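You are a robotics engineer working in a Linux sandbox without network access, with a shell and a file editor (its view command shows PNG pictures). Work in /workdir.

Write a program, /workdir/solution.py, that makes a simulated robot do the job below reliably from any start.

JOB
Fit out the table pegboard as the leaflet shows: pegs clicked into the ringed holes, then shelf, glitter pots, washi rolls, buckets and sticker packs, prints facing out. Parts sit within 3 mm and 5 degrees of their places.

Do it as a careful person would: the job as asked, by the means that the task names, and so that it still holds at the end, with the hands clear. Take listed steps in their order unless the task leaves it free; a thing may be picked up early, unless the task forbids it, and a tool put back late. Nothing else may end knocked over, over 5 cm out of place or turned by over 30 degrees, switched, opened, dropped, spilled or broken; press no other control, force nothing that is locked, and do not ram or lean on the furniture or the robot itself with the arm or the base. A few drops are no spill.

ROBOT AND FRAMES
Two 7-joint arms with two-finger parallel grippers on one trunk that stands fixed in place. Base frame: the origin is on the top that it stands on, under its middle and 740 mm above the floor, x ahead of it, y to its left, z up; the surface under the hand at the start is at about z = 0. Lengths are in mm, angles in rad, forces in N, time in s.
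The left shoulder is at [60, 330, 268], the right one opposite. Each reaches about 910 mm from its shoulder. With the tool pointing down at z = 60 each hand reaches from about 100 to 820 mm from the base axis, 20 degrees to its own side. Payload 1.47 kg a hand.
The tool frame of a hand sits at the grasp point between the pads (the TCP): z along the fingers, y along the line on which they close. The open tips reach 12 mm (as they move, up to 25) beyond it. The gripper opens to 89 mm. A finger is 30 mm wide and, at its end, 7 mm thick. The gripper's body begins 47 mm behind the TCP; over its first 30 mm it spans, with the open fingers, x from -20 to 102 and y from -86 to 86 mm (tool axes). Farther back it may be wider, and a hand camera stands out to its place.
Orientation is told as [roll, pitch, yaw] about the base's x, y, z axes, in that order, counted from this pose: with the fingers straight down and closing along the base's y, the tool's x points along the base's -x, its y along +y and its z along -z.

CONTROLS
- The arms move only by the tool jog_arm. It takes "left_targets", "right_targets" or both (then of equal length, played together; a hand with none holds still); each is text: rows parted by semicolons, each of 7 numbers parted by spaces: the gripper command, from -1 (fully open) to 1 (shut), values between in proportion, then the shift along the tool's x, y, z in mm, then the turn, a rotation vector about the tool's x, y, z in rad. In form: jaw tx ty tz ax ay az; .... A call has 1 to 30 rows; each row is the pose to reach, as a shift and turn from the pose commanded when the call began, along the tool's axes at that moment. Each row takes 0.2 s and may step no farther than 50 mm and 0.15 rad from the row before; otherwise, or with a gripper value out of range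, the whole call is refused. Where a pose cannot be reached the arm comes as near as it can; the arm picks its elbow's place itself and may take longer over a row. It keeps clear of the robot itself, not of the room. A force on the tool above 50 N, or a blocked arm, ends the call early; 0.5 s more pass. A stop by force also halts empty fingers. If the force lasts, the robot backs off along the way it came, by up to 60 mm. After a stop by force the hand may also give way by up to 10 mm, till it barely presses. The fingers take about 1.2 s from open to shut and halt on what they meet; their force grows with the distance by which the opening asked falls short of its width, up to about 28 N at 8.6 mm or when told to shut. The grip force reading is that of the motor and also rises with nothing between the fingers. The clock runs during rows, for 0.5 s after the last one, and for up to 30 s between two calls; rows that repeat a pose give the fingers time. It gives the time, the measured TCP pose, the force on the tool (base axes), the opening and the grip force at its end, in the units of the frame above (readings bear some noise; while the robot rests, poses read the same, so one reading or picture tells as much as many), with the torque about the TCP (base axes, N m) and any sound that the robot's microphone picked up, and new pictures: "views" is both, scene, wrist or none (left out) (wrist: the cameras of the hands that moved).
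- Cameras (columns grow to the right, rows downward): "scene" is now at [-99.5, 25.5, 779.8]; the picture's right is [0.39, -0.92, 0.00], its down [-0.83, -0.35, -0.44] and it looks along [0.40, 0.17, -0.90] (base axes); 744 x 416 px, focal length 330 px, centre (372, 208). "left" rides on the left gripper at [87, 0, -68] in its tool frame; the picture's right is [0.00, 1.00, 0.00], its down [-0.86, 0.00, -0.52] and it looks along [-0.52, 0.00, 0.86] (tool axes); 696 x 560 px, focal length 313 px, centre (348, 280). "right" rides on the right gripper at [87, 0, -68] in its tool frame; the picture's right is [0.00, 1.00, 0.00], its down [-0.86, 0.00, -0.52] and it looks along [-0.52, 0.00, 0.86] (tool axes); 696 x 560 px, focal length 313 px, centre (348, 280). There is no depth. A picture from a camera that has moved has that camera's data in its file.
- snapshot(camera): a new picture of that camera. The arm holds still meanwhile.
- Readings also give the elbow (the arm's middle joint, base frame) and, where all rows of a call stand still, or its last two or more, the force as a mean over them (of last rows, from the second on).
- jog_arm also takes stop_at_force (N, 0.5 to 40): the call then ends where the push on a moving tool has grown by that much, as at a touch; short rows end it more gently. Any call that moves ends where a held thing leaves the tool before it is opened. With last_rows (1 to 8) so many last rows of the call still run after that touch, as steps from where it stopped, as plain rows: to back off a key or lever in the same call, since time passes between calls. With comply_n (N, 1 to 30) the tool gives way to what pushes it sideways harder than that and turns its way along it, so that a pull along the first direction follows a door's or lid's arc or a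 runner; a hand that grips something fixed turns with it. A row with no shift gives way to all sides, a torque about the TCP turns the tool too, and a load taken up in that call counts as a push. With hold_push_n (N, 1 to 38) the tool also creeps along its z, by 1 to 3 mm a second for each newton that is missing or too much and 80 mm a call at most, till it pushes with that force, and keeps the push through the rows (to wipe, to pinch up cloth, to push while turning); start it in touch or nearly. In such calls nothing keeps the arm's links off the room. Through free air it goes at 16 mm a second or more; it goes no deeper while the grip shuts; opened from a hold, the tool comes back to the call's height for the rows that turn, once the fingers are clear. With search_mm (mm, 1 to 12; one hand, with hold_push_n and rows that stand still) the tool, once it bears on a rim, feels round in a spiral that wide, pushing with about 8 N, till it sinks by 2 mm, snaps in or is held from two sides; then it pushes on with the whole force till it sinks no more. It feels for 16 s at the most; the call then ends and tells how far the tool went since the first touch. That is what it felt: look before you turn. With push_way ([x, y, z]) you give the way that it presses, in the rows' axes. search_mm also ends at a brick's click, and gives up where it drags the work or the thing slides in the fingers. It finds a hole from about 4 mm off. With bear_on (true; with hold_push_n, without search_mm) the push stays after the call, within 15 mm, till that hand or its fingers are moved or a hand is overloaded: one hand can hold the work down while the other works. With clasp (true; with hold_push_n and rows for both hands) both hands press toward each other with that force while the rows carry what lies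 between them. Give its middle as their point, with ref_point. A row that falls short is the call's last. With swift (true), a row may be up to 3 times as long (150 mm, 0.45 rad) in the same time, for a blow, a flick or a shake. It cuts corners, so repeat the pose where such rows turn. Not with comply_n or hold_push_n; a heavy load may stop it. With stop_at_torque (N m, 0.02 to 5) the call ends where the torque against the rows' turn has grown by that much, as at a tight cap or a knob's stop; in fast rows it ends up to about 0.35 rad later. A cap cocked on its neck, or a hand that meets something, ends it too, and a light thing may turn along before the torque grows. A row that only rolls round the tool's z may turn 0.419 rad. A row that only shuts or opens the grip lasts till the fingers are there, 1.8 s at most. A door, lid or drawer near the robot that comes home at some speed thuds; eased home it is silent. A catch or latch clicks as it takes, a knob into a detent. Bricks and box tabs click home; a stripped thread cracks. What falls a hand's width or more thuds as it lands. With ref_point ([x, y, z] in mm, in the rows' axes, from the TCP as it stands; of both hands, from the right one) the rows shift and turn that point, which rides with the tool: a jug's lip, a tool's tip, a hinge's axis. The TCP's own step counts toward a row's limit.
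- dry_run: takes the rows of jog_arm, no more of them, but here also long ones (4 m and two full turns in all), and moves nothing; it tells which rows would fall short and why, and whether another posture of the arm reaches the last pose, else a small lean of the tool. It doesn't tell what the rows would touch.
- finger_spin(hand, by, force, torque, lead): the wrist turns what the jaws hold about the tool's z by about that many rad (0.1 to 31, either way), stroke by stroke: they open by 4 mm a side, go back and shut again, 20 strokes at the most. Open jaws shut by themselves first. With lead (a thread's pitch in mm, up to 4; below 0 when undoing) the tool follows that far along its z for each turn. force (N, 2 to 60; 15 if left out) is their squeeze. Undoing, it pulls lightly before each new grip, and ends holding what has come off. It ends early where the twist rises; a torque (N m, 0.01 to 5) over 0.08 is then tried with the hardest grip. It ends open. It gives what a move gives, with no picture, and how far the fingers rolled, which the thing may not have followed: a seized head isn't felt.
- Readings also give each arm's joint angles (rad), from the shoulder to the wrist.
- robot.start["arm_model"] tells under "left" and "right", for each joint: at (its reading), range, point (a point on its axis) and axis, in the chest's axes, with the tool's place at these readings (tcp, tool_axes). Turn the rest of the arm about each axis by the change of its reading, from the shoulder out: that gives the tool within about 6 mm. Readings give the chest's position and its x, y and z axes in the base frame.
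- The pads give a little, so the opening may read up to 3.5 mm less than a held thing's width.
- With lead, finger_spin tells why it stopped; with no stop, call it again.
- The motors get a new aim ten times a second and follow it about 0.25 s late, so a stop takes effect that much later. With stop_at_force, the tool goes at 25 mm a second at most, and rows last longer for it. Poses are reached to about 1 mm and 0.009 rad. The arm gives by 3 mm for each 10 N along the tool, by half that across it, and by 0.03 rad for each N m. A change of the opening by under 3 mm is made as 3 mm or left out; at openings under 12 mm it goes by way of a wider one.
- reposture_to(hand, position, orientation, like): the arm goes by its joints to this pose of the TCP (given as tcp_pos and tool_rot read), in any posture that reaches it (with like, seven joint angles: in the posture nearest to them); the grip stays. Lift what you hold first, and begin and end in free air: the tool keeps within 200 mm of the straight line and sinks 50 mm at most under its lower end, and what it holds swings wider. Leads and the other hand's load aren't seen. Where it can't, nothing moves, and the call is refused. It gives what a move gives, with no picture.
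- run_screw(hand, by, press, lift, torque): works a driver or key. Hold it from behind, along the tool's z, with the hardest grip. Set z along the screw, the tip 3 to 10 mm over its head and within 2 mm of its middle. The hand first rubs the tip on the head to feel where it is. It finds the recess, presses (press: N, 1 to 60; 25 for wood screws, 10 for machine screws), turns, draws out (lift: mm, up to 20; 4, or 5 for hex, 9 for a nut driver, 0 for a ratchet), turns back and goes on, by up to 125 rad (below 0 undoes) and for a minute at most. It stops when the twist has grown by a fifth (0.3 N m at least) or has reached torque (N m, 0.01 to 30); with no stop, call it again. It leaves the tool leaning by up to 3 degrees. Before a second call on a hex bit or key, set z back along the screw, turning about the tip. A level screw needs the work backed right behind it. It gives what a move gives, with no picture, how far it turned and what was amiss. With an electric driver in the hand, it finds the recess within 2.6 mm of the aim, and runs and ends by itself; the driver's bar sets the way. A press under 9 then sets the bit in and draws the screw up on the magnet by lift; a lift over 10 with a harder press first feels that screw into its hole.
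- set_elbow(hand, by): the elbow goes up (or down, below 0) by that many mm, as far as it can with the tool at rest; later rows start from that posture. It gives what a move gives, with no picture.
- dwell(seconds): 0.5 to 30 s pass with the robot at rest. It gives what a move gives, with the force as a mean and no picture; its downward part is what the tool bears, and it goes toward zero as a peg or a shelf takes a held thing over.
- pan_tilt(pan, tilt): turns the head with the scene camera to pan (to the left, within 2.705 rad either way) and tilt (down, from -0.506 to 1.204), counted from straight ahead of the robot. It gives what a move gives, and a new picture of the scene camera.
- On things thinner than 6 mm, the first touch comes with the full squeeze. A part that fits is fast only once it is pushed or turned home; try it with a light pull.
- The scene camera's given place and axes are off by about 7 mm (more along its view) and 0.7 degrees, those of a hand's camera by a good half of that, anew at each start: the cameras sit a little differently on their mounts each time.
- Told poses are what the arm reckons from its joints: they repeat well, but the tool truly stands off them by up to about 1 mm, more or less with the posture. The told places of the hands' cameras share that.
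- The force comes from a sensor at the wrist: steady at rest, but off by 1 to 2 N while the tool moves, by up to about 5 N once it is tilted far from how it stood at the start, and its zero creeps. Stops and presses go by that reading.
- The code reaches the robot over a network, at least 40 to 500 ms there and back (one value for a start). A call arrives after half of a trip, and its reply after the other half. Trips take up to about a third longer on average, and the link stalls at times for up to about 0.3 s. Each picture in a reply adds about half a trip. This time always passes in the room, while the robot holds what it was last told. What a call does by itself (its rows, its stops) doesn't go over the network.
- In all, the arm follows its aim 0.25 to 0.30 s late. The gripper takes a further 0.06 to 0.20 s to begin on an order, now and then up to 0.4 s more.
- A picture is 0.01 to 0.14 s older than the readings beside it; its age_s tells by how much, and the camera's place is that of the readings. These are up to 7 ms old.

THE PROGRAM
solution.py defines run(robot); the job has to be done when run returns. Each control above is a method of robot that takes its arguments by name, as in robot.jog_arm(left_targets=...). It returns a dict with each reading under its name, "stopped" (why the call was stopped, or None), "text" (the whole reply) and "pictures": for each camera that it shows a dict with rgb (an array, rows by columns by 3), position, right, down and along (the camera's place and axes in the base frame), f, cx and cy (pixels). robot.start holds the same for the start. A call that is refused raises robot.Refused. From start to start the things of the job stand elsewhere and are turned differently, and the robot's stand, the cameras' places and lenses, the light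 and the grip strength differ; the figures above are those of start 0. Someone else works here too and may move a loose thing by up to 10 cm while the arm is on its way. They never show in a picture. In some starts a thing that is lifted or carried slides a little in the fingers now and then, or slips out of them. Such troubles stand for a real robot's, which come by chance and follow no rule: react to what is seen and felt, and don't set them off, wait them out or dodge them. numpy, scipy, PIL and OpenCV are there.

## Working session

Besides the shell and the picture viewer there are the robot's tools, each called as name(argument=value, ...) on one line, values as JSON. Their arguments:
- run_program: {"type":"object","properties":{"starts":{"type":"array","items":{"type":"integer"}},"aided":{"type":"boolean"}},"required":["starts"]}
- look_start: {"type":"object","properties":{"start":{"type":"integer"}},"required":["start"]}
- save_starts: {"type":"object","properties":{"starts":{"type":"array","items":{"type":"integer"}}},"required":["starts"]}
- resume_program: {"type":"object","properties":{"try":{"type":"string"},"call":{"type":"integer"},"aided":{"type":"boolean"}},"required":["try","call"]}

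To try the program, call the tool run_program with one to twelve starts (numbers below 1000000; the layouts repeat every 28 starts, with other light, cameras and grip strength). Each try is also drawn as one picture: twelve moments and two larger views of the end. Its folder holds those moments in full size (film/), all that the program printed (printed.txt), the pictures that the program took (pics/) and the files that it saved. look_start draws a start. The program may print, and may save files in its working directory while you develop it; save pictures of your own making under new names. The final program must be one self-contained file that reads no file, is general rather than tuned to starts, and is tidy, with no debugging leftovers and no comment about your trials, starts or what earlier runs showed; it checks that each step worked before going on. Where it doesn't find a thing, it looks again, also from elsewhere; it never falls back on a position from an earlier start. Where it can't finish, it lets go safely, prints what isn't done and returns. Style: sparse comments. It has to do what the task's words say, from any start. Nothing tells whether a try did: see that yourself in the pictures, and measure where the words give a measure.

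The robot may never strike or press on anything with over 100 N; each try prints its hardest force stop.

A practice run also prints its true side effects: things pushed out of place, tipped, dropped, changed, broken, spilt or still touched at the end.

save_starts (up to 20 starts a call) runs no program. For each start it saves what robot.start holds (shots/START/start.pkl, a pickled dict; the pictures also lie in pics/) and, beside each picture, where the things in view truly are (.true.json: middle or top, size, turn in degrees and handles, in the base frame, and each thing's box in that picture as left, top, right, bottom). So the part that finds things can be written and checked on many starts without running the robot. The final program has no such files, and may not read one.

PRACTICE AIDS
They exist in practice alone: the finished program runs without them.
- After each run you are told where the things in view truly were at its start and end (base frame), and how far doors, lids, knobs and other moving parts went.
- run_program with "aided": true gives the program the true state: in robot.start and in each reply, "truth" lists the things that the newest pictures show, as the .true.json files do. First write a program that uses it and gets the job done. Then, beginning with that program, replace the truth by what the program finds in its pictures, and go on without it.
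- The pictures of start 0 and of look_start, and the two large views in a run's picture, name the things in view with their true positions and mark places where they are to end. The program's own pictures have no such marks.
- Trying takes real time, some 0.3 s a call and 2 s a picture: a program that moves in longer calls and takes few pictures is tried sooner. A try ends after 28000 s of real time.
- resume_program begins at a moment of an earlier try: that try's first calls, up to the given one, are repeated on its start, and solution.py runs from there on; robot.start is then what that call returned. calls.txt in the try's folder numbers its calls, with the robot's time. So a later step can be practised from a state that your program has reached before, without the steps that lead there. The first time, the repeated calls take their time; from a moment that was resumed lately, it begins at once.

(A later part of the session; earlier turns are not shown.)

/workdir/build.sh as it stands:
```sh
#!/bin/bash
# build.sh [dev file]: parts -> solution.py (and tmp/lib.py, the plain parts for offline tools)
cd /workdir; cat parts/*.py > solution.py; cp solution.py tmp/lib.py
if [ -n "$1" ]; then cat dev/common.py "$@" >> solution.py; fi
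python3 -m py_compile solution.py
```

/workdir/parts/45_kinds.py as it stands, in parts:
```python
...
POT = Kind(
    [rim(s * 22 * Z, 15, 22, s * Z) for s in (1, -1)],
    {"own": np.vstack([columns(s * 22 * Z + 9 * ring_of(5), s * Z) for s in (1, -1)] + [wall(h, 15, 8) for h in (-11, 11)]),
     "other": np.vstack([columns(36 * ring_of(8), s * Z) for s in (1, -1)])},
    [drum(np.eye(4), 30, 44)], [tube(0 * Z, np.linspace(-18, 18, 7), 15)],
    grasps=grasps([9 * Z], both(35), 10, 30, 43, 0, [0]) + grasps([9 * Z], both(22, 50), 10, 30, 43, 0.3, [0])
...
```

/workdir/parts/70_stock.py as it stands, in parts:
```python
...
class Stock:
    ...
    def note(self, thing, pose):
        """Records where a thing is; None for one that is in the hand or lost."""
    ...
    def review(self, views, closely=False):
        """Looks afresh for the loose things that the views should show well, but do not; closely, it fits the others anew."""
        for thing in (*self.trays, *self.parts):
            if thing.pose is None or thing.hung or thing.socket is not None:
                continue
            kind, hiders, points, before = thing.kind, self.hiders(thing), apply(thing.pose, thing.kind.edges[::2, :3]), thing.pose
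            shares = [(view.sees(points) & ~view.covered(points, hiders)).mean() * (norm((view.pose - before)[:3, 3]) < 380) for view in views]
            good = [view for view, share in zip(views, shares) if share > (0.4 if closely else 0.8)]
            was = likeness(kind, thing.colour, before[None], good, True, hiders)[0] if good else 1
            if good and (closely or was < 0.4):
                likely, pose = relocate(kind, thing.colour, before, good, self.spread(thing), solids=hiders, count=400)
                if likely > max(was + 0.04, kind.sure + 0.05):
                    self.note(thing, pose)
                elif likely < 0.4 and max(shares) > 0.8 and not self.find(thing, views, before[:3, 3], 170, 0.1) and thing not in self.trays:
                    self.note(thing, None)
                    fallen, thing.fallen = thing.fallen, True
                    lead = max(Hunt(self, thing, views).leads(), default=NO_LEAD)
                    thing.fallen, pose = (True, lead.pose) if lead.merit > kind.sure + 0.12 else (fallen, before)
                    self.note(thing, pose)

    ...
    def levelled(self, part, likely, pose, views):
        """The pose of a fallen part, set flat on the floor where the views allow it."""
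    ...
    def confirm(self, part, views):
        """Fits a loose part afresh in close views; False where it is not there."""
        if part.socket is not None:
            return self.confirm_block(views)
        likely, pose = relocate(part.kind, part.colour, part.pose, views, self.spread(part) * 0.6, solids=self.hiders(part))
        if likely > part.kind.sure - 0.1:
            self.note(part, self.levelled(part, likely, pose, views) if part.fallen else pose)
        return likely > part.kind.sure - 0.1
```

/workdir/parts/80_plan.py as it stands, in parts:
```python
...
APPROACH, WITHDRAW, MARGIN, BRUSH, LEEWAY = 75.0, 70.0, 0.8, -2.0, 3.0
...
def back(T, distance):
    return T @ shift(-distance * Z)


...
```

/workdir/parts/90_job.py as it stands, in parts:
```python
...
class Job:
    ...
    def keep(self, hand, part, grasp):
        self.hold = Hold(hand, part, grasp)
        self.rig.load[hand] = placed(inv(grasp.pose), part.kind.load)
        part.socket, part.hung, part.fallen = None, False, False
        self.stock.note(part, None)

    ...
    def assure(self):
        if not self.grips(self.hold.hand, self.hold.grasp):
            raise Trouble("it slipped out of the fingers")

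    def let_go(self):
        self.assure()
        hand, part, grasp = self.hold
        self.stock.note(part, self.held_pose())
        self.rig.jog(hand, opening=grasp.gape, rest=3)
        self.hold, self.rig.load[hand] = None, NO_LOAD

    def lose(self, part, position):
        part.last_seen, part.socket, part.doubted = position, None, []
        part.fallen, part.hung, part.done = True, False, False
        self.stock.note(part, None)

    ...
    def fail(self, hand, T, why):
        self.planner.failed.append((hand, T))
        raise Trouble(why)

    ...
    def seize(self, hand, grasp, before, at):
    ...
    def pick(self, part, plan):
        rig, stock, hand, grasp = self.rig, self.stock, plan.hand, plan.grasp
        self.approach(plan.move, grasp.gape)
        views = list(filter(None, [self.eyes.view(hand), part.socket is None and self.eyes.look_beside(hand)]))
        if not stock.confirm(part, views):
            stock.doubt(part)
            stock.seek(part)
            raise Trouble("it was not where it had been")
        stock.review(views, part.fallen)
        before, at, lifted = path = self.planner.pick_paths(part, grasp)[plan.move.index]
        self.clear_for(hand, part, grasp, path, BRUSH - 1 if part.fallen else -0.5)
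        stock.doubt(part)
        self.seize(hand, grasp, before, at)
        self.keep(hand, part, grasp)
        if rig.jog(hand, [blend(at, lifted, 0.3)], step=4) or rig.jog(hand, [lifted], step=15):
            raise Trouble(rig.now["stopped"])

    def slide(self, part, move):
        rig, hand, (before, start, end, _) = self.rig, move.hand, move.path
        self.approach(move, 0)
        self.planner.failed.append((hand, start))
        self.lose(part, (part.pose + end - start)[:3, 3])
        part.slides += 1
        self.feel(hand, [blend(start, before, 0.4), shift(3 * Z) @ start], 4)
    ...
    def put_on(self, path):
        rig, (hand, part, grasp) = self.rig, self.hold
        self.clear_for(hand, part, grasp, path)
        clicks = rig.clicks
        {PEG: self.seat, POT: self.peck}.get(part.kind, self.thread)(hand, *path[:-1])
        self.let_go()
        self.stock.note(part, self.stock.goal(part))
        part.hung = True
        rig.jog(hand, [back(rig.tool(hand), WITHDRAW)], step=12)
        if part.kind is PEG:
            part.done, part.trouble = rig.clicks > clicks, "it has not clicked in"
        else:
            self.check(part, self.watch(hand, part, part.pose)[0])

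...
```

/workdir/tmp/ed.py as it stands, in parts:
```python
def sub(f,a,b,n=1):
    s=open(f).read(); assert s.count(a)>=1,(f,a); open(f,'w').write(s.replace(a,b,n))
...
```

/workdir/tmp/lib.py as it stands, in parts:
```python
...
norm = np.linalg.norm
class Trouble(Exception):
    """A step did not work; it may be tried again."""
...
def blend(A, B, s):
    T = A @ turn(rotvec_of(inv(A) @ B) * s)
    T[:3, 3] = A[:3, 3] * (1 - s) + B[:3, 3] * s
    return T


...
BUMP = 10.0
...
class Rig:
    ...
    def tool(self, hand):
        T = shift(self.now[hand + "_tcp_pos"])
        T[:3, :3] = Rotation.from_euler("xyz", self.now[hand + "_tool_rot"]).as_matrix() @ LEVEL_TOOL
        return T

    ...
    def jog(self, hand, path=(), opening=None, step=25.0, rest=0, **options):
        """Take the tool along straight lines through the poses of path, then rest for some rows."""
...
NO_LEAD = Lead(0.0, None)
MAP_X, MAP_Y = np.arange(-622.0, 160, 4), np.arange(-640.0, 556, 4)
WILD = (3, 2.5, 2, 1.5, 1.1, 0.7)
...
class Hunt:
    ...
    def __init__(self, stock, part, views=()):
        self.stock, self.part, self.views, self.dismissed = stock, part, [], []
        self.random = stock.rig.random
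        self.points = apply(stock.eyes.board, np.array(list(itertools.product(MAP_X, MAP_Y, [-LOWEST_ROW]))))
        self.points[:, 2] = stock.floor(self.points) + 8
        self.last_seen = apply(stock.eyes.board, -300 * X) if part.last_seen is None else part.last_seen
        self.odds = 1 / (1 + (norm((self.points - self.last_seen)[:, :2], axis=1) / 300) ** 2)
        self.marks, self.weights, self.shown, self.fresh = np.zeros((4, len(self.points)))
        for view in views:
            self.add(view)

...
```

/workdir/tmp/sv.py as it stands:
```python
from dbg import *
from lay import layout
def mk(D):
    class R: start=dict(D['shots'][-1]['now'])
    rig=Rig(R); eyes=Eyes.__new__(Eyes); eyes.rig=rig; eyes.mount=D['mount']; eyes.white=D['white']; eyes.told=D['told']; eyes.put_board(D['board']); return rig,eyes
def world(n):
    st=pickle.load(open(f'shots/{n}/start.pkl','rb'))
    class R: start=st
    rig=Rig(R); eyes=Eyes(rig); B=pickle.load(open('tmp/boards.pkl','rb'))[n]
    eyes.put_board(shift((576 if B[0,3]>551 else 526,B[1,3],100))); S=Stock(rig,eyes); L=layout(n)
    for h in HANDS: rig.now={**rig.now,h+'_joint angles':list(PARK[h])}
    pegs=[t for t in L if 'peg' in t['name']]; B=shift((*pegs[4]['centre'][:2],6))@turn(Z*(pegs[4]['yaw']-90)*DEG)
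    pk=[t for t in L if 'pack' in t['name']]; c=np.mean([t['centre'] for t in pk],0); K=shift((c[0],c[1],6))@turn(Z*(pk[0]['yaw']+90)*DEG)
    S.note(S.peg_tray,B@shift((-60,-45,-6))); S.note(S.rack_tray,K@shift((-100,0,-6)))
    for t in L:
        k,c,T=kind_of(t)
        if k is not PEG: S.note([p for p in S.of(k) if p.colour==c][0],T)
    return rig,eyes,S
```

```bash
cd /workdir && cat tmp/ed.py && cat dev/j.py dev/common.py && cat tmp/pl.py
```

```text
def sub(f,a,b,n=1):
    s=open(f).read(); assert s.count(a)>=1,(f,a); open(f,'w').write(s.replace(a,b,n))
def between(f,a,b,new):
    s=open(f).read(); i=s.index(a); j=s.index(b,i) if b else len(s); open(f,'w').write(s[:i]+new+s[j:])
G,A,R,H,K,V,E,S,U,P,J=('/workdir/parts/'+n+'.py' for n in '10_geom 20_arm 30_rig 40_shapes 45_kinds 50_sight 60_eyes 70_stock 75_hunt 80_plan 90_job'.split())
VERBOSE=False
import traceback as _tb, os as _os
def true_of(rig,part,near):
    key={PEG:'peg',POT:str(part.colour)+' glitter',ROLL:str(part.colour)+' dotted',BUCKET:str(part.colour)+' mini',PACK:part.name.split()[0]+' sticker',SHELF:'shelf'}.get(part.kind,'zzz')
    ts=[t for t in getattr(rig,'truths',[]) if key in t['name']]
    return min(ts,key=lambda t:norm(np.array(t['centre'])-near[:3,3])) if ts else None
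def vs(rig,part,pose):
    if pose is None: return 'nopose'
    t=true_of(rig,part,pose)
    return 'no truth' if not t else '-' if part.kind is PEG and norm(pose[:3,3]-t['centre'])>25 else f"est-true {(pose[:3,3]-t['centre']).round(1)} yaw {t['yaw']:.0f} tilt {t['tilt']}"
def say(*a):
    LOG.write('>>> '+' '.join(map(str,a))+'\n'); LOG.flush()
ATTRS=('pose','last_seen','socket','fallen','hung','done','misses','mends','searches','slides','troubles','doubted')
def state(job):
    s=job.stock
    return dict(calls=job.rig.calls,mount=dict(job.eyes.mount),white=dict(job.eyes.white),sightings=list(job.eyes.sightings),board=job.eyes.board,told=job.eyes.told,asked=dict(job.rig.asked),
        failed=list(job.planner.failed),things=[{a:getattr(t,a) for a in ATTRS} for t in [*s.trays,*s.parts]],
        hold=job.hold and (job.hold.hand,job.hold.part.name,tuple(job.hold.grasp)))
STATES={}
def restore(job,st):
    s=job.stock; e=job.eyes; e.mount=st['mount']; e.white=st['white']; e.told=st['told']; e.sightings=st['sightings']; e.put_board(st['board']); job.rig.asked=st['asked']; job.planner.failed=st['failed']
    for t,d in zip([*s.trays,*s.parts],st['things']): t.__dict__.update(d)
    for t,d in zip([*s.trays,*s.parts],st['things']): s.note(t,d['pose'])
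    if st['hold']: job.keep(st['hold'][0],[p for p in s.parts if p.name==st['hold'][1]][0],Grasp(*st['hold'][2]))
def wrap_method(cls,name,after=None,before=None):
    f=getattr(cls,name)
    def g(self,*a,**k):
        b=before(self,*a,**k) if before else None
        r=f(self,*a,**k)
        if after: after(self,b,r,*a,**k)
        return r
    setattr(cls,name,g)
def six(T): return np.r_[T[:3,3],rotvec_of(T)/DEG].round(1)
def mark(views,**k):
    for v in views: SHOTS[v.n].setdefault('marks',[]).append({**k,'views':[u.n for u in views],'poses':[u.pose for u in views]})
def vn(views): return 'v'+','.join(f'{v.n}{v.camera[0]}' for v in views)
LAST=[0]
_relocate=relocate
def relocate(*a,**k):
    r=_relocate(*a,**k); LAST[0]=r[0]; return r
_locate=locate
def locate(*a,**k):
    r=_locate(*a,**k); LAST[0]=r[0][0] if r else 0; return r
def lk(j,p,pose,v): return likeness(p.kind,p.colour,pose[None],v,True,j.stock.hiders(p))[0]
wrap_method(Stock,'confirm',before=lambda s,p,v:p.pose,after=lambda s,b,r,p,v:(say(f'  confirm {vn(v)} {r} L{LAST[0]:.2f} moved',(p.pose[:3,3]-b[:3,3]).round(1),vs(s.rig,p,p.pose)),mark(v,what='confirm',name=p.name,pose=p.pose,prior=b)))
wrap_method(Stock,'find',before=lambda s,t,*a:t.pose,after=lambda s,b,r,t,v,*a:(say(f'  find {t.name} {vn(v)} {r} L{LAST[0]:.2f}',None if t.pose is None else six(t.pose),'was',None if b is None else b[:3,3].round(),vs(s.rig,t,t.pose)),r and mark(v,what='find',name=t.name,pose=t.pose)))
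wrap_method(Stock,'seek',before=lambda s,t:say(f'  SEEK {t.name} #{s.rig.calls} fallen {t.fallen} near',t.last_seen))
wrap_method(Job,'measure',before=lambda j,v,e:(j.hold.grasp.pose,inv(e)@j.held_pose()),after=lambda j,b,r,v,e:(say(f'  measure {vn(v)} L{lk(j,j.hold.part,inv(e)@j.held_pose(),v):.2f} slide',six(inv(j.hold.grasp.pose)@b[0])[[0,2,4]] if 0 else np.r_[(inv(j.hold.grasp.pose)-inv(b[0]))[:3,3],rotvec_of(inv(j.hold.grasp.pose)@b[0])/DEG].round(1),'arm',(apply(e,b[1][:3,3])-b[1][:3,3]).round(1),'w',j.rig.opening(j.hold.hand),vs(j.rig,j.hold.part,inv(e)@j.held_pose())),mark(v,what='measure',name=j.hold.part.name,pose=inv(e)@j.held_pose(),prior=b[1],tool=inv(e)@j.rig.tool(j.hold.hand))))
wrap_method(Job,'slid',after=lambda j,b,r,v,e:(say(f'  slid {vn([v])} {r} L{LAST[0]:.2f} arm',(apply(e,j.held_pose()[:3,3])-j.held_pose()[:3,3]).round(1),vs(j.rig,j.hold.part,inv(e)@j.held_pose())),mark([v],what='slid',name=j.hold.part.name,pose=inv(e)@j.held_pose())))
wrap_method(Job,'peck',before=lambda j,h,*g:j.rig.calls,after=lambda j,b,r,h,*g:say('  peck',(j.rig.calls-b-2)//2,(j.rig.tool(h)[:3,3]-g[-1][:3,3]).round(1),j.rig.force(h)))
wrap_method(Job,'check',before=lambda j,p,v:p.pose,after=lambda j,b,r,p,v:(say(f'  check {p.name} {vn(v)} {r} L{LAST[0]:.2f} done {p.done} off',np.r_[(p.pose-j.stock.goal(p))[:3,3],rotvec_of(p.pose@inv(j.stock.goal(p)))/DEG].round(1),vs(j.rig,p,p.pose)),mark(v,what='check',name=p.name,pose=p.pose,prior=b)))
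wrap_method(Job,'feel',after=lambda j,b,r,h,path,*a:r and say(f'  feel stopped #{j.rig.calls}',str(j.rig.now['stopped'])[:70],(j.rig.tool(h)[:3,3]-path[-1][:3,3]).round(1),j.rig.force(h)))
wrap_method(Job,'seat',before=lambda j,*a:j.rig.clicks,after=lambda j,b,r,h,_,g:say('  seat',j.rig.clicks-b,(j.rig.tool(h)[:3,3]-g[:3,3]).round(1),j.rig.force(h)))
wrap_method(Job,'press',after=lambda j,b,r,p,pl:say('  press',p.done,p.hung))
def _adv(j,p):
    STATES[j.rig.calls]=state(j); return _time.process_time()
wrap_method(Job,'advance',before=_adv)
gi=lambda p,g:next((f'{n}{i}' for n,l in (('g',p.kind.grasps),('p',p.kind.pinches)) for i,x in enumerate(l) if x is g),'?')
def hs(H,l): return f"{l.merit:.2f}"+(f" {l.pose[:3,3].round()} {vs(H.stock.rig,H.part,l.pose)}" if l.merit else '')
wrap_method(Hunt,'search',after=lambda H,b,l,spot,v:say(f'   search {spot[:2].round()} {vn(v)}',hs(H,l)))
wrap_method(Hunt,'verify',after=lambda H,b,r,spot:say(f'   verify {r.merit:.2f}',None if r.pose is None else six(r.pose)))
wrap_method(Hunt,'run',before=lambda H:(_time.process_time(),H.stock.rig.now['time']),after=lambda H,b,r:say(f"   hunt cpu {_time.process_time()-b[0]:.0f} t {H.stock.rig.now['time']-b[1]:.0f} found {r is not None}"))
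def _poses(s,*a): return {t.name:t.pose for t in (*s.trays,*s.parts) if t.socket is None}
def _rev(s,b,r,v,*a):
    for t in (*s.trays,*s.parts):
        p=b.get(t.name)
        if p is not None and t.pose is not None and gap(p,t.kind.aligned(t.pose,p) if t in s.parts else t.pose)[0]>3: say(f'  review {t.name} {vn(v)} moved',(t.pose-p)[:3,3].round(),vs(s.rig,t,t.pose))
wrap_method(Stock,'review',before=_poses,after=_rev)
for _n in ('pick','mend','press'): wrap_method(Job,_n,before=lambda j,p,pl,_n=_n:say(f"{_n} {p.name} t{j.rig.now['time']:.0f} #{j.rig.calls} {pl.hand} cost {pl.cost:.1f} {gi(p,pl.grasp)}"))
for _n in ('place','hand_over','set_down'): wrap_method(Job,_n,before=lambda j,m,_n=_n:say(f" {_n} t{j.rig.now['time']:.0f} #{j.rig.calls} cost {m.cost:.1f}"))
_init=Trouble.__init__
def _tr(self,*a):
    _init(self,*a); say('  !trouble',str(a[0])[:150],_tb.extract_stack()[-2].name)
Trouble.__init__=_tr
wrap_method(Job,'recover',before=lambda j:j.hold,after=lambda j,b,r:b and not j.hold and say(f'  DROP {b.part.name} #{j.rig.calls} at',b.part.last_seen.round(),'hung',b.part.hung))
wrap_method(Stock,'survey',after=lambda s,b,r:say('survey',s.rig.now['time'],s.eyes.board[:3,3],[t.name for t in s.missing()]))
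wrap_method(Job,'inspect',before=lambda j:say(f"inspect t{j.rig.now['time']:.0f} #{j.rig.calls}"))
JOBS=[]
wrap_method(Job,'__init__',after=lambda j,b,r,robot:JOBS.append(j))
if 'RESUME' in globals():
    def _i(self,rig): self.rig=rig
    Eyes.__init__=_i
    def _s(self):
        job=JOBS[0]; job.rig.calls=RESUME['calls']; job.rig.call('dwell',seconds=0.5); restore(job,RESUME)
        if job.hold: job.work_on(job.hold.part,False)
    Stock.survey=_s
_run=run
def run(robot):
    try: _run(robot)
    except Exception: print(_tb.format_exc()[-1200:]); say(_tb.format_exc())
    finally:
        j=JOBS[0]; say('END',j.rig.now['time'],'cpu',round(_time.process_time()),'rss',__import__('resource').getrusage(0).ru_maxrss//1024,'board',j.eyes.board[:3,3].round(1),[p.name for p in j.stock.parts if not p.done]); dump(j.eyes,states=STATES)
wrap_method(Rig,'connect',before=lambda r,*a:_time.process_time(),after=lambda r,b,w,h,g,l:(w is None or _time.process_time()-b>6) and say(f'  connect {h} leeway {l} ok {w is not None} cpu {_time.process_time()-b:.0f}'))
CAP=3600
def _cap(j,p):
    if j.rig.now['time']>CAP: raise RuntimeError('time cap')
wrap_method(Job,'advance',before=_cap)

wrap_method(Job,'slide',before=lambda j,p,m:(say(f"slide {p.name} t{j.rig.now['time']:.0f} #{j.rig.calls} {m.hand} cost {m.cost:.1f} from",p.pose[:3,3].round(),'by',(m.path[2]-m.path[1])[:3,3].round(),'tool z',m.path[1][:3,2].round(2),vs(j.rig,p,p.pose))))

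# ================= dev helpers
import time as _time, pickle as _pickle
np.set_printoptions(suppress=True, precision=2, linewidth=170)
def truth(rig, name, near=None):
    ts = [t for t in rig.truths if name in t['name']]
    return ts if near is None else min(ts, key=lambda t: norm(np.array(t['centre']) - near))
LOG=open('log.txt','w')
_call = Rig.call
def _logged(self, control, **a):
    try:
        r = _call(self, control, **a)
    except Trouble as e:
        LOG.write(f'!! {e} {a}\n'); raise
    if 'truth' in r and r['truth']:
        self.truths = r['truth']['things'] if isinstance(r['truth'], dict) else r['truth']
    self.calls = getattr(self, 'calls', 0) + 1
    notes=[l for l in r.get('text','').split('\n') if not l.startswith(('time','left_','right_','chest','head pan','truth','left joints','right joints')) and l.strip()]
    LOG.write(f"#{self.calls} {control} { {k:(v if 'targets' not in k else v.count(';')+1) for k,v in a.items()} } t={r.get('time')} {notes} "+' '.join(f"{h[0]}:{r[h+'_tcp_pos']} F{r[h+'_contact_force']} w{r[h+'_opening']} q{r[h+'_joint angles']}" for h in HANDS if 'time' in r and (h==a.get('hand') or h+'_targets' in a))+'\n'); LOG.flush()
    h = a.get('hand') or ('left' if 'left_targets' in a else 'right' if 'right_targets' in a else None)
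    if h and VERBOSE and 'time' in r:
        extra = {k: v for k, v in r.items() if k not in self.robot.start and k not in ('truth', 'pictures') and 'allow a turn' not in k}
        dq = np.round(abs(self.joints(h) - a['like']).max(), 2) if 'like' in a else ''
        print(f"   #{self.calls} {r['time']:.0f}s {control[:4]} {h[0]} {r[h+'_tcp_pos']} F{r[h+'_contact_force']} w{r[h+'_opening']} g{r[h+'_grasp_force']} {dq} {r['stopped'] or ''} {extra or ''}")
    return r
Rig.call = _logged
VERBOSE = True
SHOTS=[]
_view=Eyes.view
def _kept(self,camera,picture=None):
    v=_view(self,camera,picture); r=self.rig
    v.n=len(SHOTS)
    SHOTS.append(dict(camera=camera,told=v.told,f=v.f,centre=v.centre,now={k:x for k,x in r.now.items() if k not in('pictures','truth','text')},truth=getattr(r,'truths',None),call=getattr(r,'calls',0),tag=TAG[0]))
    return v
TAG=['']
Eyes.view=_kept
def dump(eyes,**more): _pickle.dump(dict(shots=SHOTS,mount=eyes.mount,white=eyes.white,board=eyes.board,told=eyes.told,**more),open('shots.pkl','wb'))


_expect=Rig.expect
def _exp(self,hand,T):
    try: _expect(self,hand,T)
    except Trouble as e:
        print('   !!',e,np.round(gap(self.tool(hand),T),3),'call',self.calls)
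        raise
Rig.expect=_exp
Rig.calls=0
import os
from sv import *
gi=lambda p,g:next((f'{n}{i}' for n,l in (('g',p.kind.grasps),('p',p.kind.pinches)) for i,x in enumerate(l) if x is g),'?')
if os.environ.get('KO'): HAND_KEEP_OUT[0,3]=float(os.environ['KO'])
kinds=sys.argv[1].split(',')
for n in map(int,sys.argv[2:]):
    rig,eyes,S=world(n); P=Planner(rig,S); o=f'{n} x{eyes.board[0,3]:.0f} yc{eyes.board[1,3]:.0f}:'
    for p in S.parts:
        if p.pose is None: continue
        if kinds==['all'] or any(k in p.name for k in kinds):
            t0=time.time(); pl=P.fetching(p)
            how='-' if not pl else '' if P.placing(pl.hand,p,pl.grasp) else 'S' if pl.cost>10 and not P.onward(p,p.pose,P.placers(p)) else 'H'
            o+=f' {p.name.replace(" ","")[:7]} '+(f'{how}{pl.hand[0]}{pl.cost:.1f}{gi(p,pl.grasp)}' if pl else 'NONE')+(f'[{min(norm(p.pose[:2,3]-SHOULDER[h][:2]) for h in HANDS):.0f}]' if not pl or pl.cost>7 else '')+f'({time.time()-t0:.0f}s)'
        p.socket=None; S.note(p,S.goal(p))
    print(o,flush=True)
```

```bash
cd /workdir/tmp && cat > e.py <<'EOF'
from ed import *
sub(J,'''        self.seize(hand, grasp, before, at)
        self.keep(hand, part, grasp)
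        if rig.jog(hand, [blend(at, lifted, 0.3)], step=4) or rig.jog(hand, [lifted], step=15):
            raise Trouble(rig.now["stopped"])
''','''        self.seize(hand, grasp, before, at)
        snag = 4 if part.fallen else BUMP
        self.keep(hand, part, grasp)
        if rig.jog(hand, [blend(at, lifted, 0.3)], step=4, stop_at_force=snag):
            self.assure()
            rig.jog(hand, [at], step=4)
            self.leave()
            self.fail(hand, at, "it is caught")
        if rig.jog(hand, [lifted], step=15):
            raise Trouble(rig.now["stopped"])
''')
sub(J,'''    def lose(self, part, position):''','''    def leave(self):
        """Lets go of a part that rests on the table, and draws back."""
        hand, part, _ = self.hold
        self.let_go()
        part.fallen = True
        self.rig.jog(hand, [back(self.rig.tool(hand), APPROACH)], step=15)

    def lose(self, part, position):''')
sub(J,'''        self.let_go()
        part.fallen = True
        self.rig.jog(hand, [back(self.rig.tool(hand), APPROACH)], step=15)

    def carry_on''','''        self.leave()

    def carry_on''')
sub(U,'np.arange(-622.0, 160, 4)','np.arange(-622.0, 32, 4)')
sub(U,'self.odds = 1 / (1 + (norm((self.points - self.last_seen)[:, :2], axis=1) / 300) ** 2)','self.odds = np.where(self.points[:, 0] > 40, 1, 0.2) / (1 + (norm((self.points - self.last_seen)[:, :2], axis=1) / 300) ** 2)')
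sub(S,'''        if likely > part.kind.sure - 0.1:
            self.note(part, self.levelled(part, likely, pose, views) if part.fallen else pose)
        return likely > part.kind.sure - 0.1''','''        there = likely > min(part.kind.sure - 0.1, 0.5)
        if there:
            self.note(part, self.levelled(part, likely, pose, views) if part.fallen else pose)
        return there''')
sub(S,'before[:3, 3], 170, 0.1) and','before[:3, 3], 170, 0.1 * (kind is not POT)) and')
EOF
python e.py && cd .. && ./build.sh dev/j.py
export OMP_NUM_THREADS=1
(timeout 560 python tmp/pl.py all 0 2 4 6 8 10 12 14 16 18 20 22 24 26 > tmp/pl_a.txt 2>&1 &) ; timeout 560 python tmp/pl.py all 1 3 5 7 9 11 13 15 17 19 21 23 25 27 > tmp/pl_b.txt 2>&1; sleep 5; cat tmp/pl_a.txt tmp/pl_b.txt | sed 's/([0-9]*s)//g' | cut -c1-420
```

```text
0 x576 yc130: peg1 l6.0g2 peg2 l3.3g2 peg3 l2.9g0 peg4 l3.0g2 peg5 l3.1g0 peg6 l3.8g2 peg7 l3.5g0 peg8 l2.0g0 peg9 l2.2g0 shelf Hl0.7g6 goldpot l2.9g3 pinkpot l2.9g0 bluepot l2.9g2 blackro r12.9g3[119] pinkrol l4.6g3 tealrol l3.5g3 tealbuc l4.6g9 redbuck r5.7g15 starpac r3.3g1 dotpack r3.4g4
2 x576 yc-70: peg1 l2.7g0 peg2 l2.8g0 peg3 l2.4g0 peg4 l3.4g0 peg5 l3.2g0 peg6 l2.8g0 peg7 l2.1g0 peg8 l2.1g0 peg9 l2.7g0 shelf Hr1.5g2 goldpot l4.3g3 pinkpot l3.0g0 bluepot l3.7g3 blackro l5.2g2 pinkrol l4.8g3 tealbuc r10.7g19[326] redbuck r5.1g12 starpac r3.1g0 dotpack r3.3g4
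4 x576 yc-170: peg1 l2.5g0 peg2 l2.8g0 peg3 l2.9g0 peg4 l3.6g0 peg5 r5.2g2 peg6 l2.1g0 peg7 l2.0g0 peg8 l2.8g0 peg9 r4.2g0 shelf Hr1.4g2 goldpot l3.6g3 pinkpot r3.2g0 bluepot r3.3g3 blackro r5.3g2 pinkrol r10.3g4[123] tealrol r6.3g2 tealbuc Hr6.9g47 redbuck l5.5g27 starpac r3.4g3 dotpack r3.1g4
6 x576 yc-70: peg1 l2.7g0 peg2 l2.8g0 peg3 l2.4g0 peg4 l3.3g0 peg5 l3.3g0 peg6 l2.3g0 peg7 l2.7g0 peg8 l2.5g0 peg9 l2.6g0 shelf Hr1.6g7 goldpot l3.1g3 pinkpot l3.5g1 bluepot l3.1g0 blackro l4.7g1 pinkrol l3.2g2 tealrol l8.5g3[132] tealbuc r10.9g24[333] redbuck r8.1g0[326] starpac r3.1g0 dotpack r3.4g4
8 x576 yc230: peg1 l6.1g2 peg2 l5.3g2 peg3 l4.1g2 peg4 l3.2g0 peg5 l2.4g0 peg6 l2.3g2 peg7 l3.8g2 peg8 l2.4g0 peg9 l1.9g0 shelf Hl3.9g0 goldpot l4.0g0 pinkpot l2.7g3 bluepot l2.6g0 blackro l4.9g3 pinkrol l6.5g3 tealrol r4.9g2 tealbuc l6.8g39 redbuck l3.5g9 starpac l2.9g2 dotpack l3.9g4
10 x576 yc230: peg1 l5.3g2 peg2 l5.2g2 peg3 l3.3g2 peg4 l3.4g0 peg5 l2.6g0 peg6 l2.7g2 peg7 l3.9g2 peg8 l2.4g0 peg9 l1.9g0 shelf Hl0.8g13 goldpot l3.1g0 pinkpot l2.5g0 bluepot l2.9g3 blackro l5.4g3 pinkrol l7.2g4[338] tealrol r5.1g2 tealbuc r5.0g21 redbuck l3.1g3 starpac l2.9g2 dotpack l3.9g4
12 x576 yc130: peg1 l5.5g2 peg2 l3.7g2 peg3 l3.1g0 peg4 l2.3g0 peg5 l2.5g0 peg6 l3.7g2 peg7 l2.6g2 peg8 l2.0g0 peg9 l2.1g0 shelf Hl4.4g8 goldpot l3.0g3 pinkpot l2.9g0 bluepot l5.4g0 blackro l7.6g3[174] pinkrol l4.9g3 tealrol l3.5g3 tealbuc r6.9g21 redbuck r4.9g6 starpac r3.3g1 dotpack r3.4g4
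14 x576 yc80: peg1 l4.7g2 peg2 l3.6g2 peg3 l2.5g0 peg4 l2.2g0 peg5 l2.9g0 peg6 l4.1g0 peg7 l2.1g0 peg8 l2.0g0 peg9 l2.0g0 shelf Hr4.1g9 goldpot l3.5g3 pinkpot l3.1g0 bluepot l3.0g3 blackro l6.3g4 pinkrol l3.9g4 tealrol Hr9.0p6[98] tealbuc l7.2g39[316] redbuck l7.8g25[372] starpac r3.3g3 dotpack r3.3g4
16 x576 yc130: peg1 l6.2g2 peg2 l3.3g2 peg3 l2.3g0 peg4 l3.1g0 peg5 l2.5g0 peg6 l3.8g2 peg7 l3.4g0 peg8 l2.0g0 peg9 l2.2g0 shelf Hl1.2g6 goldpot l3.5g3 pinkpot l3.4g0 bluepot l2.9g0 blackro l9.1g3[135] pinkrol l4.4g3 tealrol l4.5g4 tealbuc r8.7g9[403] redbuck l4.7g15 starpac r3.2g1 dotpack r3.5g9
18 x526 yc-120: peg1 l3.8g2 peg2 l3.0g0 peg3 l2.5g0 peg4 l3.3g2 peg5 l4.6g2 peg6 l1.9g0 peg7 l2.6g0 peg8 l2.9g0 peg9 l3.4g2 shelf Hr2.7g1 goldpot l3.2g3 pinkpot l4.0g0 bluepot l3.4g0 blackro l6.2g4 pinkrol r8.7g2[148] tealbuc r9.2g21[291] redbuck r7.9g6[257] starpac r2.5g0 dotpack r3.0g4
20 x576 yc-170: peg1 l3.2g0 peg2 l3.6g0 peg3 l2.5g0 peg4 l3.2g0 peg5 r5.2g2 peg6 l2.0g0 peg7 l2.4g0 peg8 l2.5g0 peg9 r4.5g2 shelf Hr2.8g1 goldpot r3.2g3 pinkpot r3.3g2 bluepot l3.0g0 blackro r6.5g3 pinkrol r11.1g1[142] tealrol r7.6g3[164] tealbuc r8.8g21[309] redbuck l5.8g27 starpac r2.5g0 dotpack r2.9g0
22 x526 yc380: peg1 l3.8g2 peg2 l3.4g2 peg3 l3.8g0 peg4 l7.1g2[398] peg5 l3.5g0 peg6 l1.4g0 peg7 l3.7g2 peg8 l3.8g2 peg9 l2.7g2 shelf Hl0.7g6 goldpot l2.6g2 pinkpot l2.4g0 bluepot l2.5g0 blackro l10.5g3[120] pinkrol l8.1g2[202] tealrol l6.2g4 tealbuc l7.6g39[377] redbuck r6.1g3 starpac l2.9g2 dotpack l3.6g4
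24 x526 yc380: peg1 l4.0g2 peg2 l4.2g0 peg3 l4.0g2 peg4 l6.6g2 peg5 l3.5g0 peg6 l1.7g0 peg7 l3.9g2 peg8 l3.7g2 peg9 l2.6g2 shelf Hl0.8g17 goldpot l2.6g2 pinkpot l2.3g0 bluepot l2.5g0 blackro l10.2g3[121] pinkrol l4.7g4 tealrol l10.0g4[202] tealbuc r9.8g7[380] redbuck l7.1g33[259] starpac l2.9g2 dotpack l3.3g4
26 x576 yc30: peg1 l4.1g2 peg2 l3.2g0 peg3 l2.1g0 peg4 l2.9g1 peg5 l3.7g0 peg6 l2.9g2 peg7 l2.1g0 peg8 l2.1g0 peg9 l2.2g0 shelf Hr1.6g3 goldpot l3.2g3 pinkpot l3.9g0 bluepot l2.7g2 blackro l6.0g3 pinkrol l3.9g2 tealrol l2.8g1 tealbuc r17.1g35[314] redbuck l3.2g15 starpac r2.9g3 dotpack r3.9g4
1 x576 yc130: peg1 l6.2g0 peg2 l3.9g2 peg3 l2.8g0 peg4 l2.8g1 peg5 l2.5g0 peg6 l3.7g2 peg7 l3.4g0 peg8 l2.1g0 peg9 l2.2g0 shelf Hl4.2g7 goldpot l5.4g2 pinkpot l2.9g0 bluepot l3.0g1 blackro r13.2g2[155] pinkrol l4.7g3 tealrol l4.1g1 tealbuc r8.8g19[282] redbuck l5.2g27 starpac r3.3g1 dotpack r3.4g4
3 x576 yc130: peg1 l6.5g2 peg2 l3.6g2 peg3 l2.4g0 peg4 l3.0g0 peg5 l2.5g0 peg6 l3.7g2 peg7 l3.0g2 peg8 l2.1g0 peg9 l2.1g0 shelf Hr5.1g5 goldpot l4.5g1 pinkpot l3.6g3 bluepot l3.4g0 blackro l8.3g3[145] pinkrol r8.3g2[303] tealrol l3.8g3 tealbuc r3.3g15 redbuck r5.2g24 starpac l3.6g2 dotpack r4.5g12
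5 x576 yc130: peg1 l4.8g2 peg2 l3.4g2 peg3 l2.8g0 peg4 l2.9g0 peg5 l2.6g0 peg6 l3.8g2 peg7 l3.4g0 peg8 l2.0g0 peg9 l2.1g0 shelf Hl3.0g5 goldpot l3.1g3 pinkpot l4.2g0 bluepot l2.8g0 blackro r8.1g2[227] pinkrol l6.3g3 tealrol l4.4g1 tealbuc r3.6g9 redbuck l5.8g3 starpac r3.3g1 dotpack r3.4g4
7 x526 yc-120: peg1 l2.6g0 peg2 l3.1g0 peg3 r2.9g0 peg4 l2.8g2 peg5 l4.1g2 peg6 l2.2g0 peg7 l2.5g0 peg8 l2.8g0 peg9 l3.2g2 shelf Hr2.9g5 goldpot r3.3g3 pinkpot r3.2g0 bluepot l3.0g0 blackro r7.0g1[166] pinkrol r12.2g4[133] tealbuc r10.0g21[277] redbuck l5.6g27 starpac r2.5g0 dotpack r3.0g4
9 x576 yc330: peg1 l2.9g0 peg2 l3.4g0 peg3 l3.3g2 peg4 l3.8g2 peg5 l2.7g0 peg6 l1.6g0 peg7 l3.5g2 peg8 l3.3g0 peg9 l2.3g0 shelf Hl1.1g6 goldpot l2.5g2 pinkpot l2.5g0 bluepot l2.7g3 blackro l3.5g1 pinkrol l6.3g3 tealrol l5.6g4 tealbuc r3.4g3 redbuck l3.8g3 starpac l2.8g2 dotpack l3.1g4
11 x576 yc230: peg1 l5.7g2 peg2 l5.1g2 peg3 l3.5g2 peg4 l2.4g0 peg5 l2.2g0 peg6 l2.5g2 peg7 l3.8g2 peg8 l2.4g0 peg9 l1.9g0 shelf Hl2.8g9 goldpot l2.7g3 pinkpot l2.6g2 bluepot l3.0g3 blackro l5.6g3 pinkrol l6.4g3 tealrol r5.1g2 tealbuc r4.2g21 redbuck r5.1g15 starpac l2.9g2 dotpack l3.9g4
13 x576 yc230: peg1 l5.2g2 peg2 l5.2g2 peg3 l4.4g0 peg4 l2.9g0 peg5 l2.5g0 peg6 l2.5g2 peg7 l3.9g2 peg8 l2.3g0 peg9 l2.0g0 shelf Hl3.5g8 goldpot l3.5g2 pinkpot l2.8g0 bluepot l3.0g2 blackro l9.7g6[328] pinkrol l6.2g3 tealrol r5.2g2 tealbuc l7.7g39[351] redbuck l3.7g21 starpac l2.9g2 dotpack l3.2g2
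15 x576 yc230: peg1 l5.2g2 peg2 l5.2g2 peg3 l3.3g2 peg4 l2.5g0 peg5 l2.9g0 peg6 l2.5g2 peg7 l3.9g2 peg8 l2.3g0 peg9 l2.0g0 shelf Hl2.1g7 goldpot l3.3g3 pinkpot l2.7g0 bluepot l2.7g3 blackro l5.2g3 pinkrol l6.3g3 tealrol l5.4g3 tealbuc r5.5g15 redbuck r3.5g3 starpac l2.9g2 dotpack l3.9g4
17 x576 yc330: peg1 l3.8g2 peg2 l3.4g0 peg3 l3.2g2 peg4 l3.9g2 peg5 l2.7g0 peg6 l1.7g0 peg7 l3.7g2 peg8 l3.4g0 peg9 l2.3g0 shelf Hl1.3g17 goldpot l2.3g2 pinkpot l3.8g2 bluepot l2.6g0 blackro l7.0g3[197] pinkrol l4.4g3 tealrol l6.6g2 tealbuc l12.4g37[440] redbuck r3.9g9 starpac l2.8g2 dotpack l3.1g4
19 x526 yc380: peg1 l3.9g0 peg2 l3.7g2 peg3 l3.7g0 peg4 l6.7g2 peg5 l3.5g0 peg6 l1.5g0 peg7 l3.9g2 peg8 l3.8g2 peg9 l2.6g2 shelf Hl1.8g17 goldpot l2.4g0 pinkpot l2.3g0 bluepot l2.5g0 blackro l7.8g3[190] pinkrol l5.4g3 tealrol l12.1g3[124] tealbuc r9.7g19[397] redbuck l7.7g33[246] starpac l3.0g0 dotpack l4.4g12
21 x576 yc30: peg1 l3.6g2 peg2 l3.4g2 peg3 l2.0g0 peg4 l2.6g0 peg5 l3.2g0 peg6 l3.2g2 peg7 l2.4g0 peg8 l2.4g0 peg9 l2.2g0 shelf Hl5.1g4 goldpot l4.1g3 pinkpot l3.8g0 bluepot l3.2g0 blackro l5.1g4 pinkrol l4.2g3 tealrol l2.8g1 tealbuc l6.8g1 redbuck r6.8g33 starpac r3.0g0 dotpack r3.3g4
23 x576 yc330: peg1 l4.1g2 peg2 l4.0g0 peg3 l3.4g0 peg4 l4.1g2 peg5 l2.7g0 peg6 l1.7g0 peg7 l3.4g2 peg8 l3.3g2 peg9 l2.1g0 shelf Hl1.9g16 goldpot l3.0g2 pinkpot l2.4g0 bluepot l2.8g0 blackro l4.9g3 pinkrol l8.1g3[156] tealrol l6.5g4 tealbuc r3.9g21 redbuck r6.3g21 starpac l2.8g2 dotpack l4.0g9
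25 x526 yc130: peg1 r5.4g2 peg2 l5.5g2 peg3 l3.4g2 peg4 l3.3g0 peg5 l2.8g0 peg6 l5.0g2 peg7 l3.6g2 peg8 l1.8g0 peg9 l2.1g0 shelf Hl3.0g5 goldpot l3.9g0 pinkpot l2.9g0 bluepot l3.1g0 blackro r6.3g3 pinkrol l6.2g3 tealrol l5.7g2 tealbuc l9.6g25[268] redbuck r12.5g7[361] starpac r3.2g1 dotpack r3.3g4
27 x576 yc-70: peg1 l3.1g0 peg2 l2.7g0 peg3 l2.5g0 peg4 l3.2g0 peg5 l4.4g0 peg6 l2.8g0 peg7 l2.1g0 peg8 l2.5g0 peg9 l2.6g0 shelf Hr1.6g0 goldpot r3.2g2 pinkpot l3.0g0 bluepot l3.6g3 blackro r12.8g3[104] pinkrol l2.9g2 tealrol r10.1g3[176] tealbuc r4.6g3 redbuck r10.5g33[286] starpac r3.1g0 dotpack r3.3g4
```

```bash
cd /workdir && export OMP_NUM_THREADS=1 && (timeout 400 python tmp/mock.py 7 'peg 1,peg 6,peg 7,shelf,gold pot,black roll' > tmp/mock_out.txt 2>&1; tail -5 tmp/mock_out.txt; grep '>>>' tmp/mock/log.txt | cut -c1-150 | tail -40) ; cat tmp/a8.py | head -30
```

```text
Not done: teal roll (what it rests on is not in place).
Not done: teal bucket (what it rests on is not in place).
Not done: red bucket (what it rests on is not in place).
Not done: star pack (what it rests on is not in place).
Not done: dot pack (what it rests on is not in place).
>>>  hand_over t200 #109 cost 5.2
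>>>   measure v16l,17r L0.24 slide [-0.  0. -0.  0.  0. -0.] arm [0. 0. 0.] w 41.9991 no truth
>>>  place t222 #121 cost 2.2
>>>   measure v18l,19r L0.24 slide [ 59.5  -0.2  -2.   -0.1 -16.9  -0.4] arm [0. 0. 0.] w 2.9993000000000007 no truth
>>>   check shelf v20l,21r False L0.23 done False off [0. 0. 0. 0. 0. 0.] no truth
>>> mend shelf t265 #144 left cost 1.1 g35
>>>   check shelf v22l,23r False L0.25 done False off [0. 0. 0. 0. 0. 0.] no truth
>>>   measure v24l,25r L0.22 slide [ 67.1  -0.1 -34.1  -0.    2.2   0.4] arm [0. 0. 0.] w 2.9993000000000007 no truth
>>>   check shelf v26l,27r False L0.20 done False off [0. 0. 0. 0. 0. 0.] no truth
>>> pick gold pot t319 #178 right cost 2.3 g2
>>>   confirm v28r,29r False L0.08 moved [0. 0. 0.] no truth
>>>    search [476. 196.] v28r,29r 0.52 [440. 188.  20.] no truth
>>>    search [544.   4.] v28r,29r 0.65 [542.  33.  17.] no truth
>>>    search [ 232. -208.] v28r,29r 0.47 [ 234. -202.   16.] no truth
>>>  place t350 #195 cost 1.2
>>>   measure v30r,31l L0.65 slide [ -5.3  -0.  -19.5  -0.1   0.4   0. ] arm [0. 0. 0.] w 18.000249999999998 no truth
>>>   peck 1 [ -0.1   0.  -10.1] [0 0 0]
>>>   check gold pot v32r,33l False L0.13 done False off [0. 0. 0. 0. 0. 0.] no truth
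>>> mend gold pot t374 #212 right cost 1.1 g2
>>>   check gold pot v34r,35l False L0.09 done False off [0. 0. 0. 0. 0. 0.] no truth
>>>   measure v36r,37l L0.65 slide [ -5.3  -0.  -19.5  -0.1   0.4   0. ] arm [0. 0. 0.] w 18.000249999999998 no truth
>>>   peck 1 [ -0.  -0. -10.] [0 0 0]
>>>   check gold pot v38r,39l False L0.12 done False off [0. 0. 0. 0. 0. 0.] no truth
>>> pick black roll t412 #241 left cost 6.2 g3
>>>   confirm v40l,41l False L0.17 moved [0. 0. 0.] no truth
>>>    search [  44. -464.] v40l,41l 0.37 [  -5. -471.   14.] no truth
>>>    search [ 320. -400.] v40l,41l 0.43 [ 330. -372.   27.] no truth
>>>    search [ 356. -448.] v40l,41l 0.44 [ 390. -462.   27.] no truth
>>>  place t443 #258 cost 1.8
>>>   measure v42l,43r L0.11 slide [ 0.  0. -0. -0.  0. -0.] arm [0. 0. 0.] w 31.999950000000002 no truth
>>>   check black roll v44l,45r False L0.23 done False off [0. 0. 0. 0. 0. 0.] no truth
>>> mend black roll t478 #280 left cost 1.2 g3
>>>   check black roll v46l,47r False L0.19 done False off [0. 0. 0. 0. 0. 0.] no truth
>>>   measure v48l,49r L0.12 slide [ 0. -0. -0.  0.  0.  0.] arm [0. 0. 0.] w 31.999950000000002 no truth
>>>   check black roll v50l,51r False L0.23 done False off [0. 0. 0. 0. 0. 0.] no truth
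>>> inspect t518 #311
>>>   check shelf v52l,53l False L0.12 done False off [-0.6 -0.6  0.  -0.  -0.   0. ] no truth
>>>   check gold pot v52l,53l False L0.13 done False off [0. 0. 0. 0. 0. 0.] no truth
>>>   check black roll v52l,53l False L0.06 done False off [0. 0. 0. 0. 0. 0.] no truth
>>> END 584.1000000000003 cpu 85 rss 294 board [ 526. -120.  100.] ['pink pot', 'blue pot', 'pink roll', 'teal roll', 'teal bucket', 'red bucket', 'st
from a7 import *
import sys
def remeasure(run,start,vs):
    D=load_run(f'runs/{run}_start{start}'); s=D['shots'][vs[0]]; m=[m for m in s['marks'] if m['what']=='measure'][0]
    job=job_at(D,s['call']); job.rig.now={**job.rig.now,**s['now']}
    views=[D['view'](i) for i in vs]
    for v,T in zip(views,m['poses']): v.pose=T
    hand=s['camera']; part=job.P[m['name']]; g=(job.hold.grasp if job.hold else part.kind.grasps[0])
    job.keep(hand,part,g._replace(pose=inv(m['prior'])@m['tool'],width=job.rig.opening(hand))); err=job.rig.tool(hand)@inv(m['tool'])
    if part.kind is PEG: part.misses=1
    t=time.time(); job.measure(views,err); pose=inv(err)@job.held_pose(); job.rig.truths=s['truth']
    print(start,vs,part.name,'old',vs_(job.rig,part,m['pose']),'| new',vs_(job.rig,part,pose),'moved',(pose-m['pose'])[:3,3].round(1),round(time.time()-t))
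def vs_(rig,part,pose):
    key={PEG:'peg',POT:str(part.colour)+' glitter',ROLL:str(part.colour)+' dotted',BUCKET:str(part.colour)+' mini',PACK:part.name.split()[0]+' sticker',SHELF:'shelf'}[part.kind]
    t=min([t for t in rig.truths if key in t['name']],key=lambda t:norm(np.array(t['centre'])-pose[:3,3])); return (pose[:3,3]-t['centre']).round(1)
if __name__=='__main__':
  for st,v in ((169,(53,54)),(169,(55,56)),(169,(51,52)),(169,(76,77)),(174,(35,36)),(174,(39,40)),(174,(43,44)),(174,(49,50)),(174,(53,54)),(174,(41,42)),(174,(80,81)),(185,(34,35))): remeasure('028',st,v)
```

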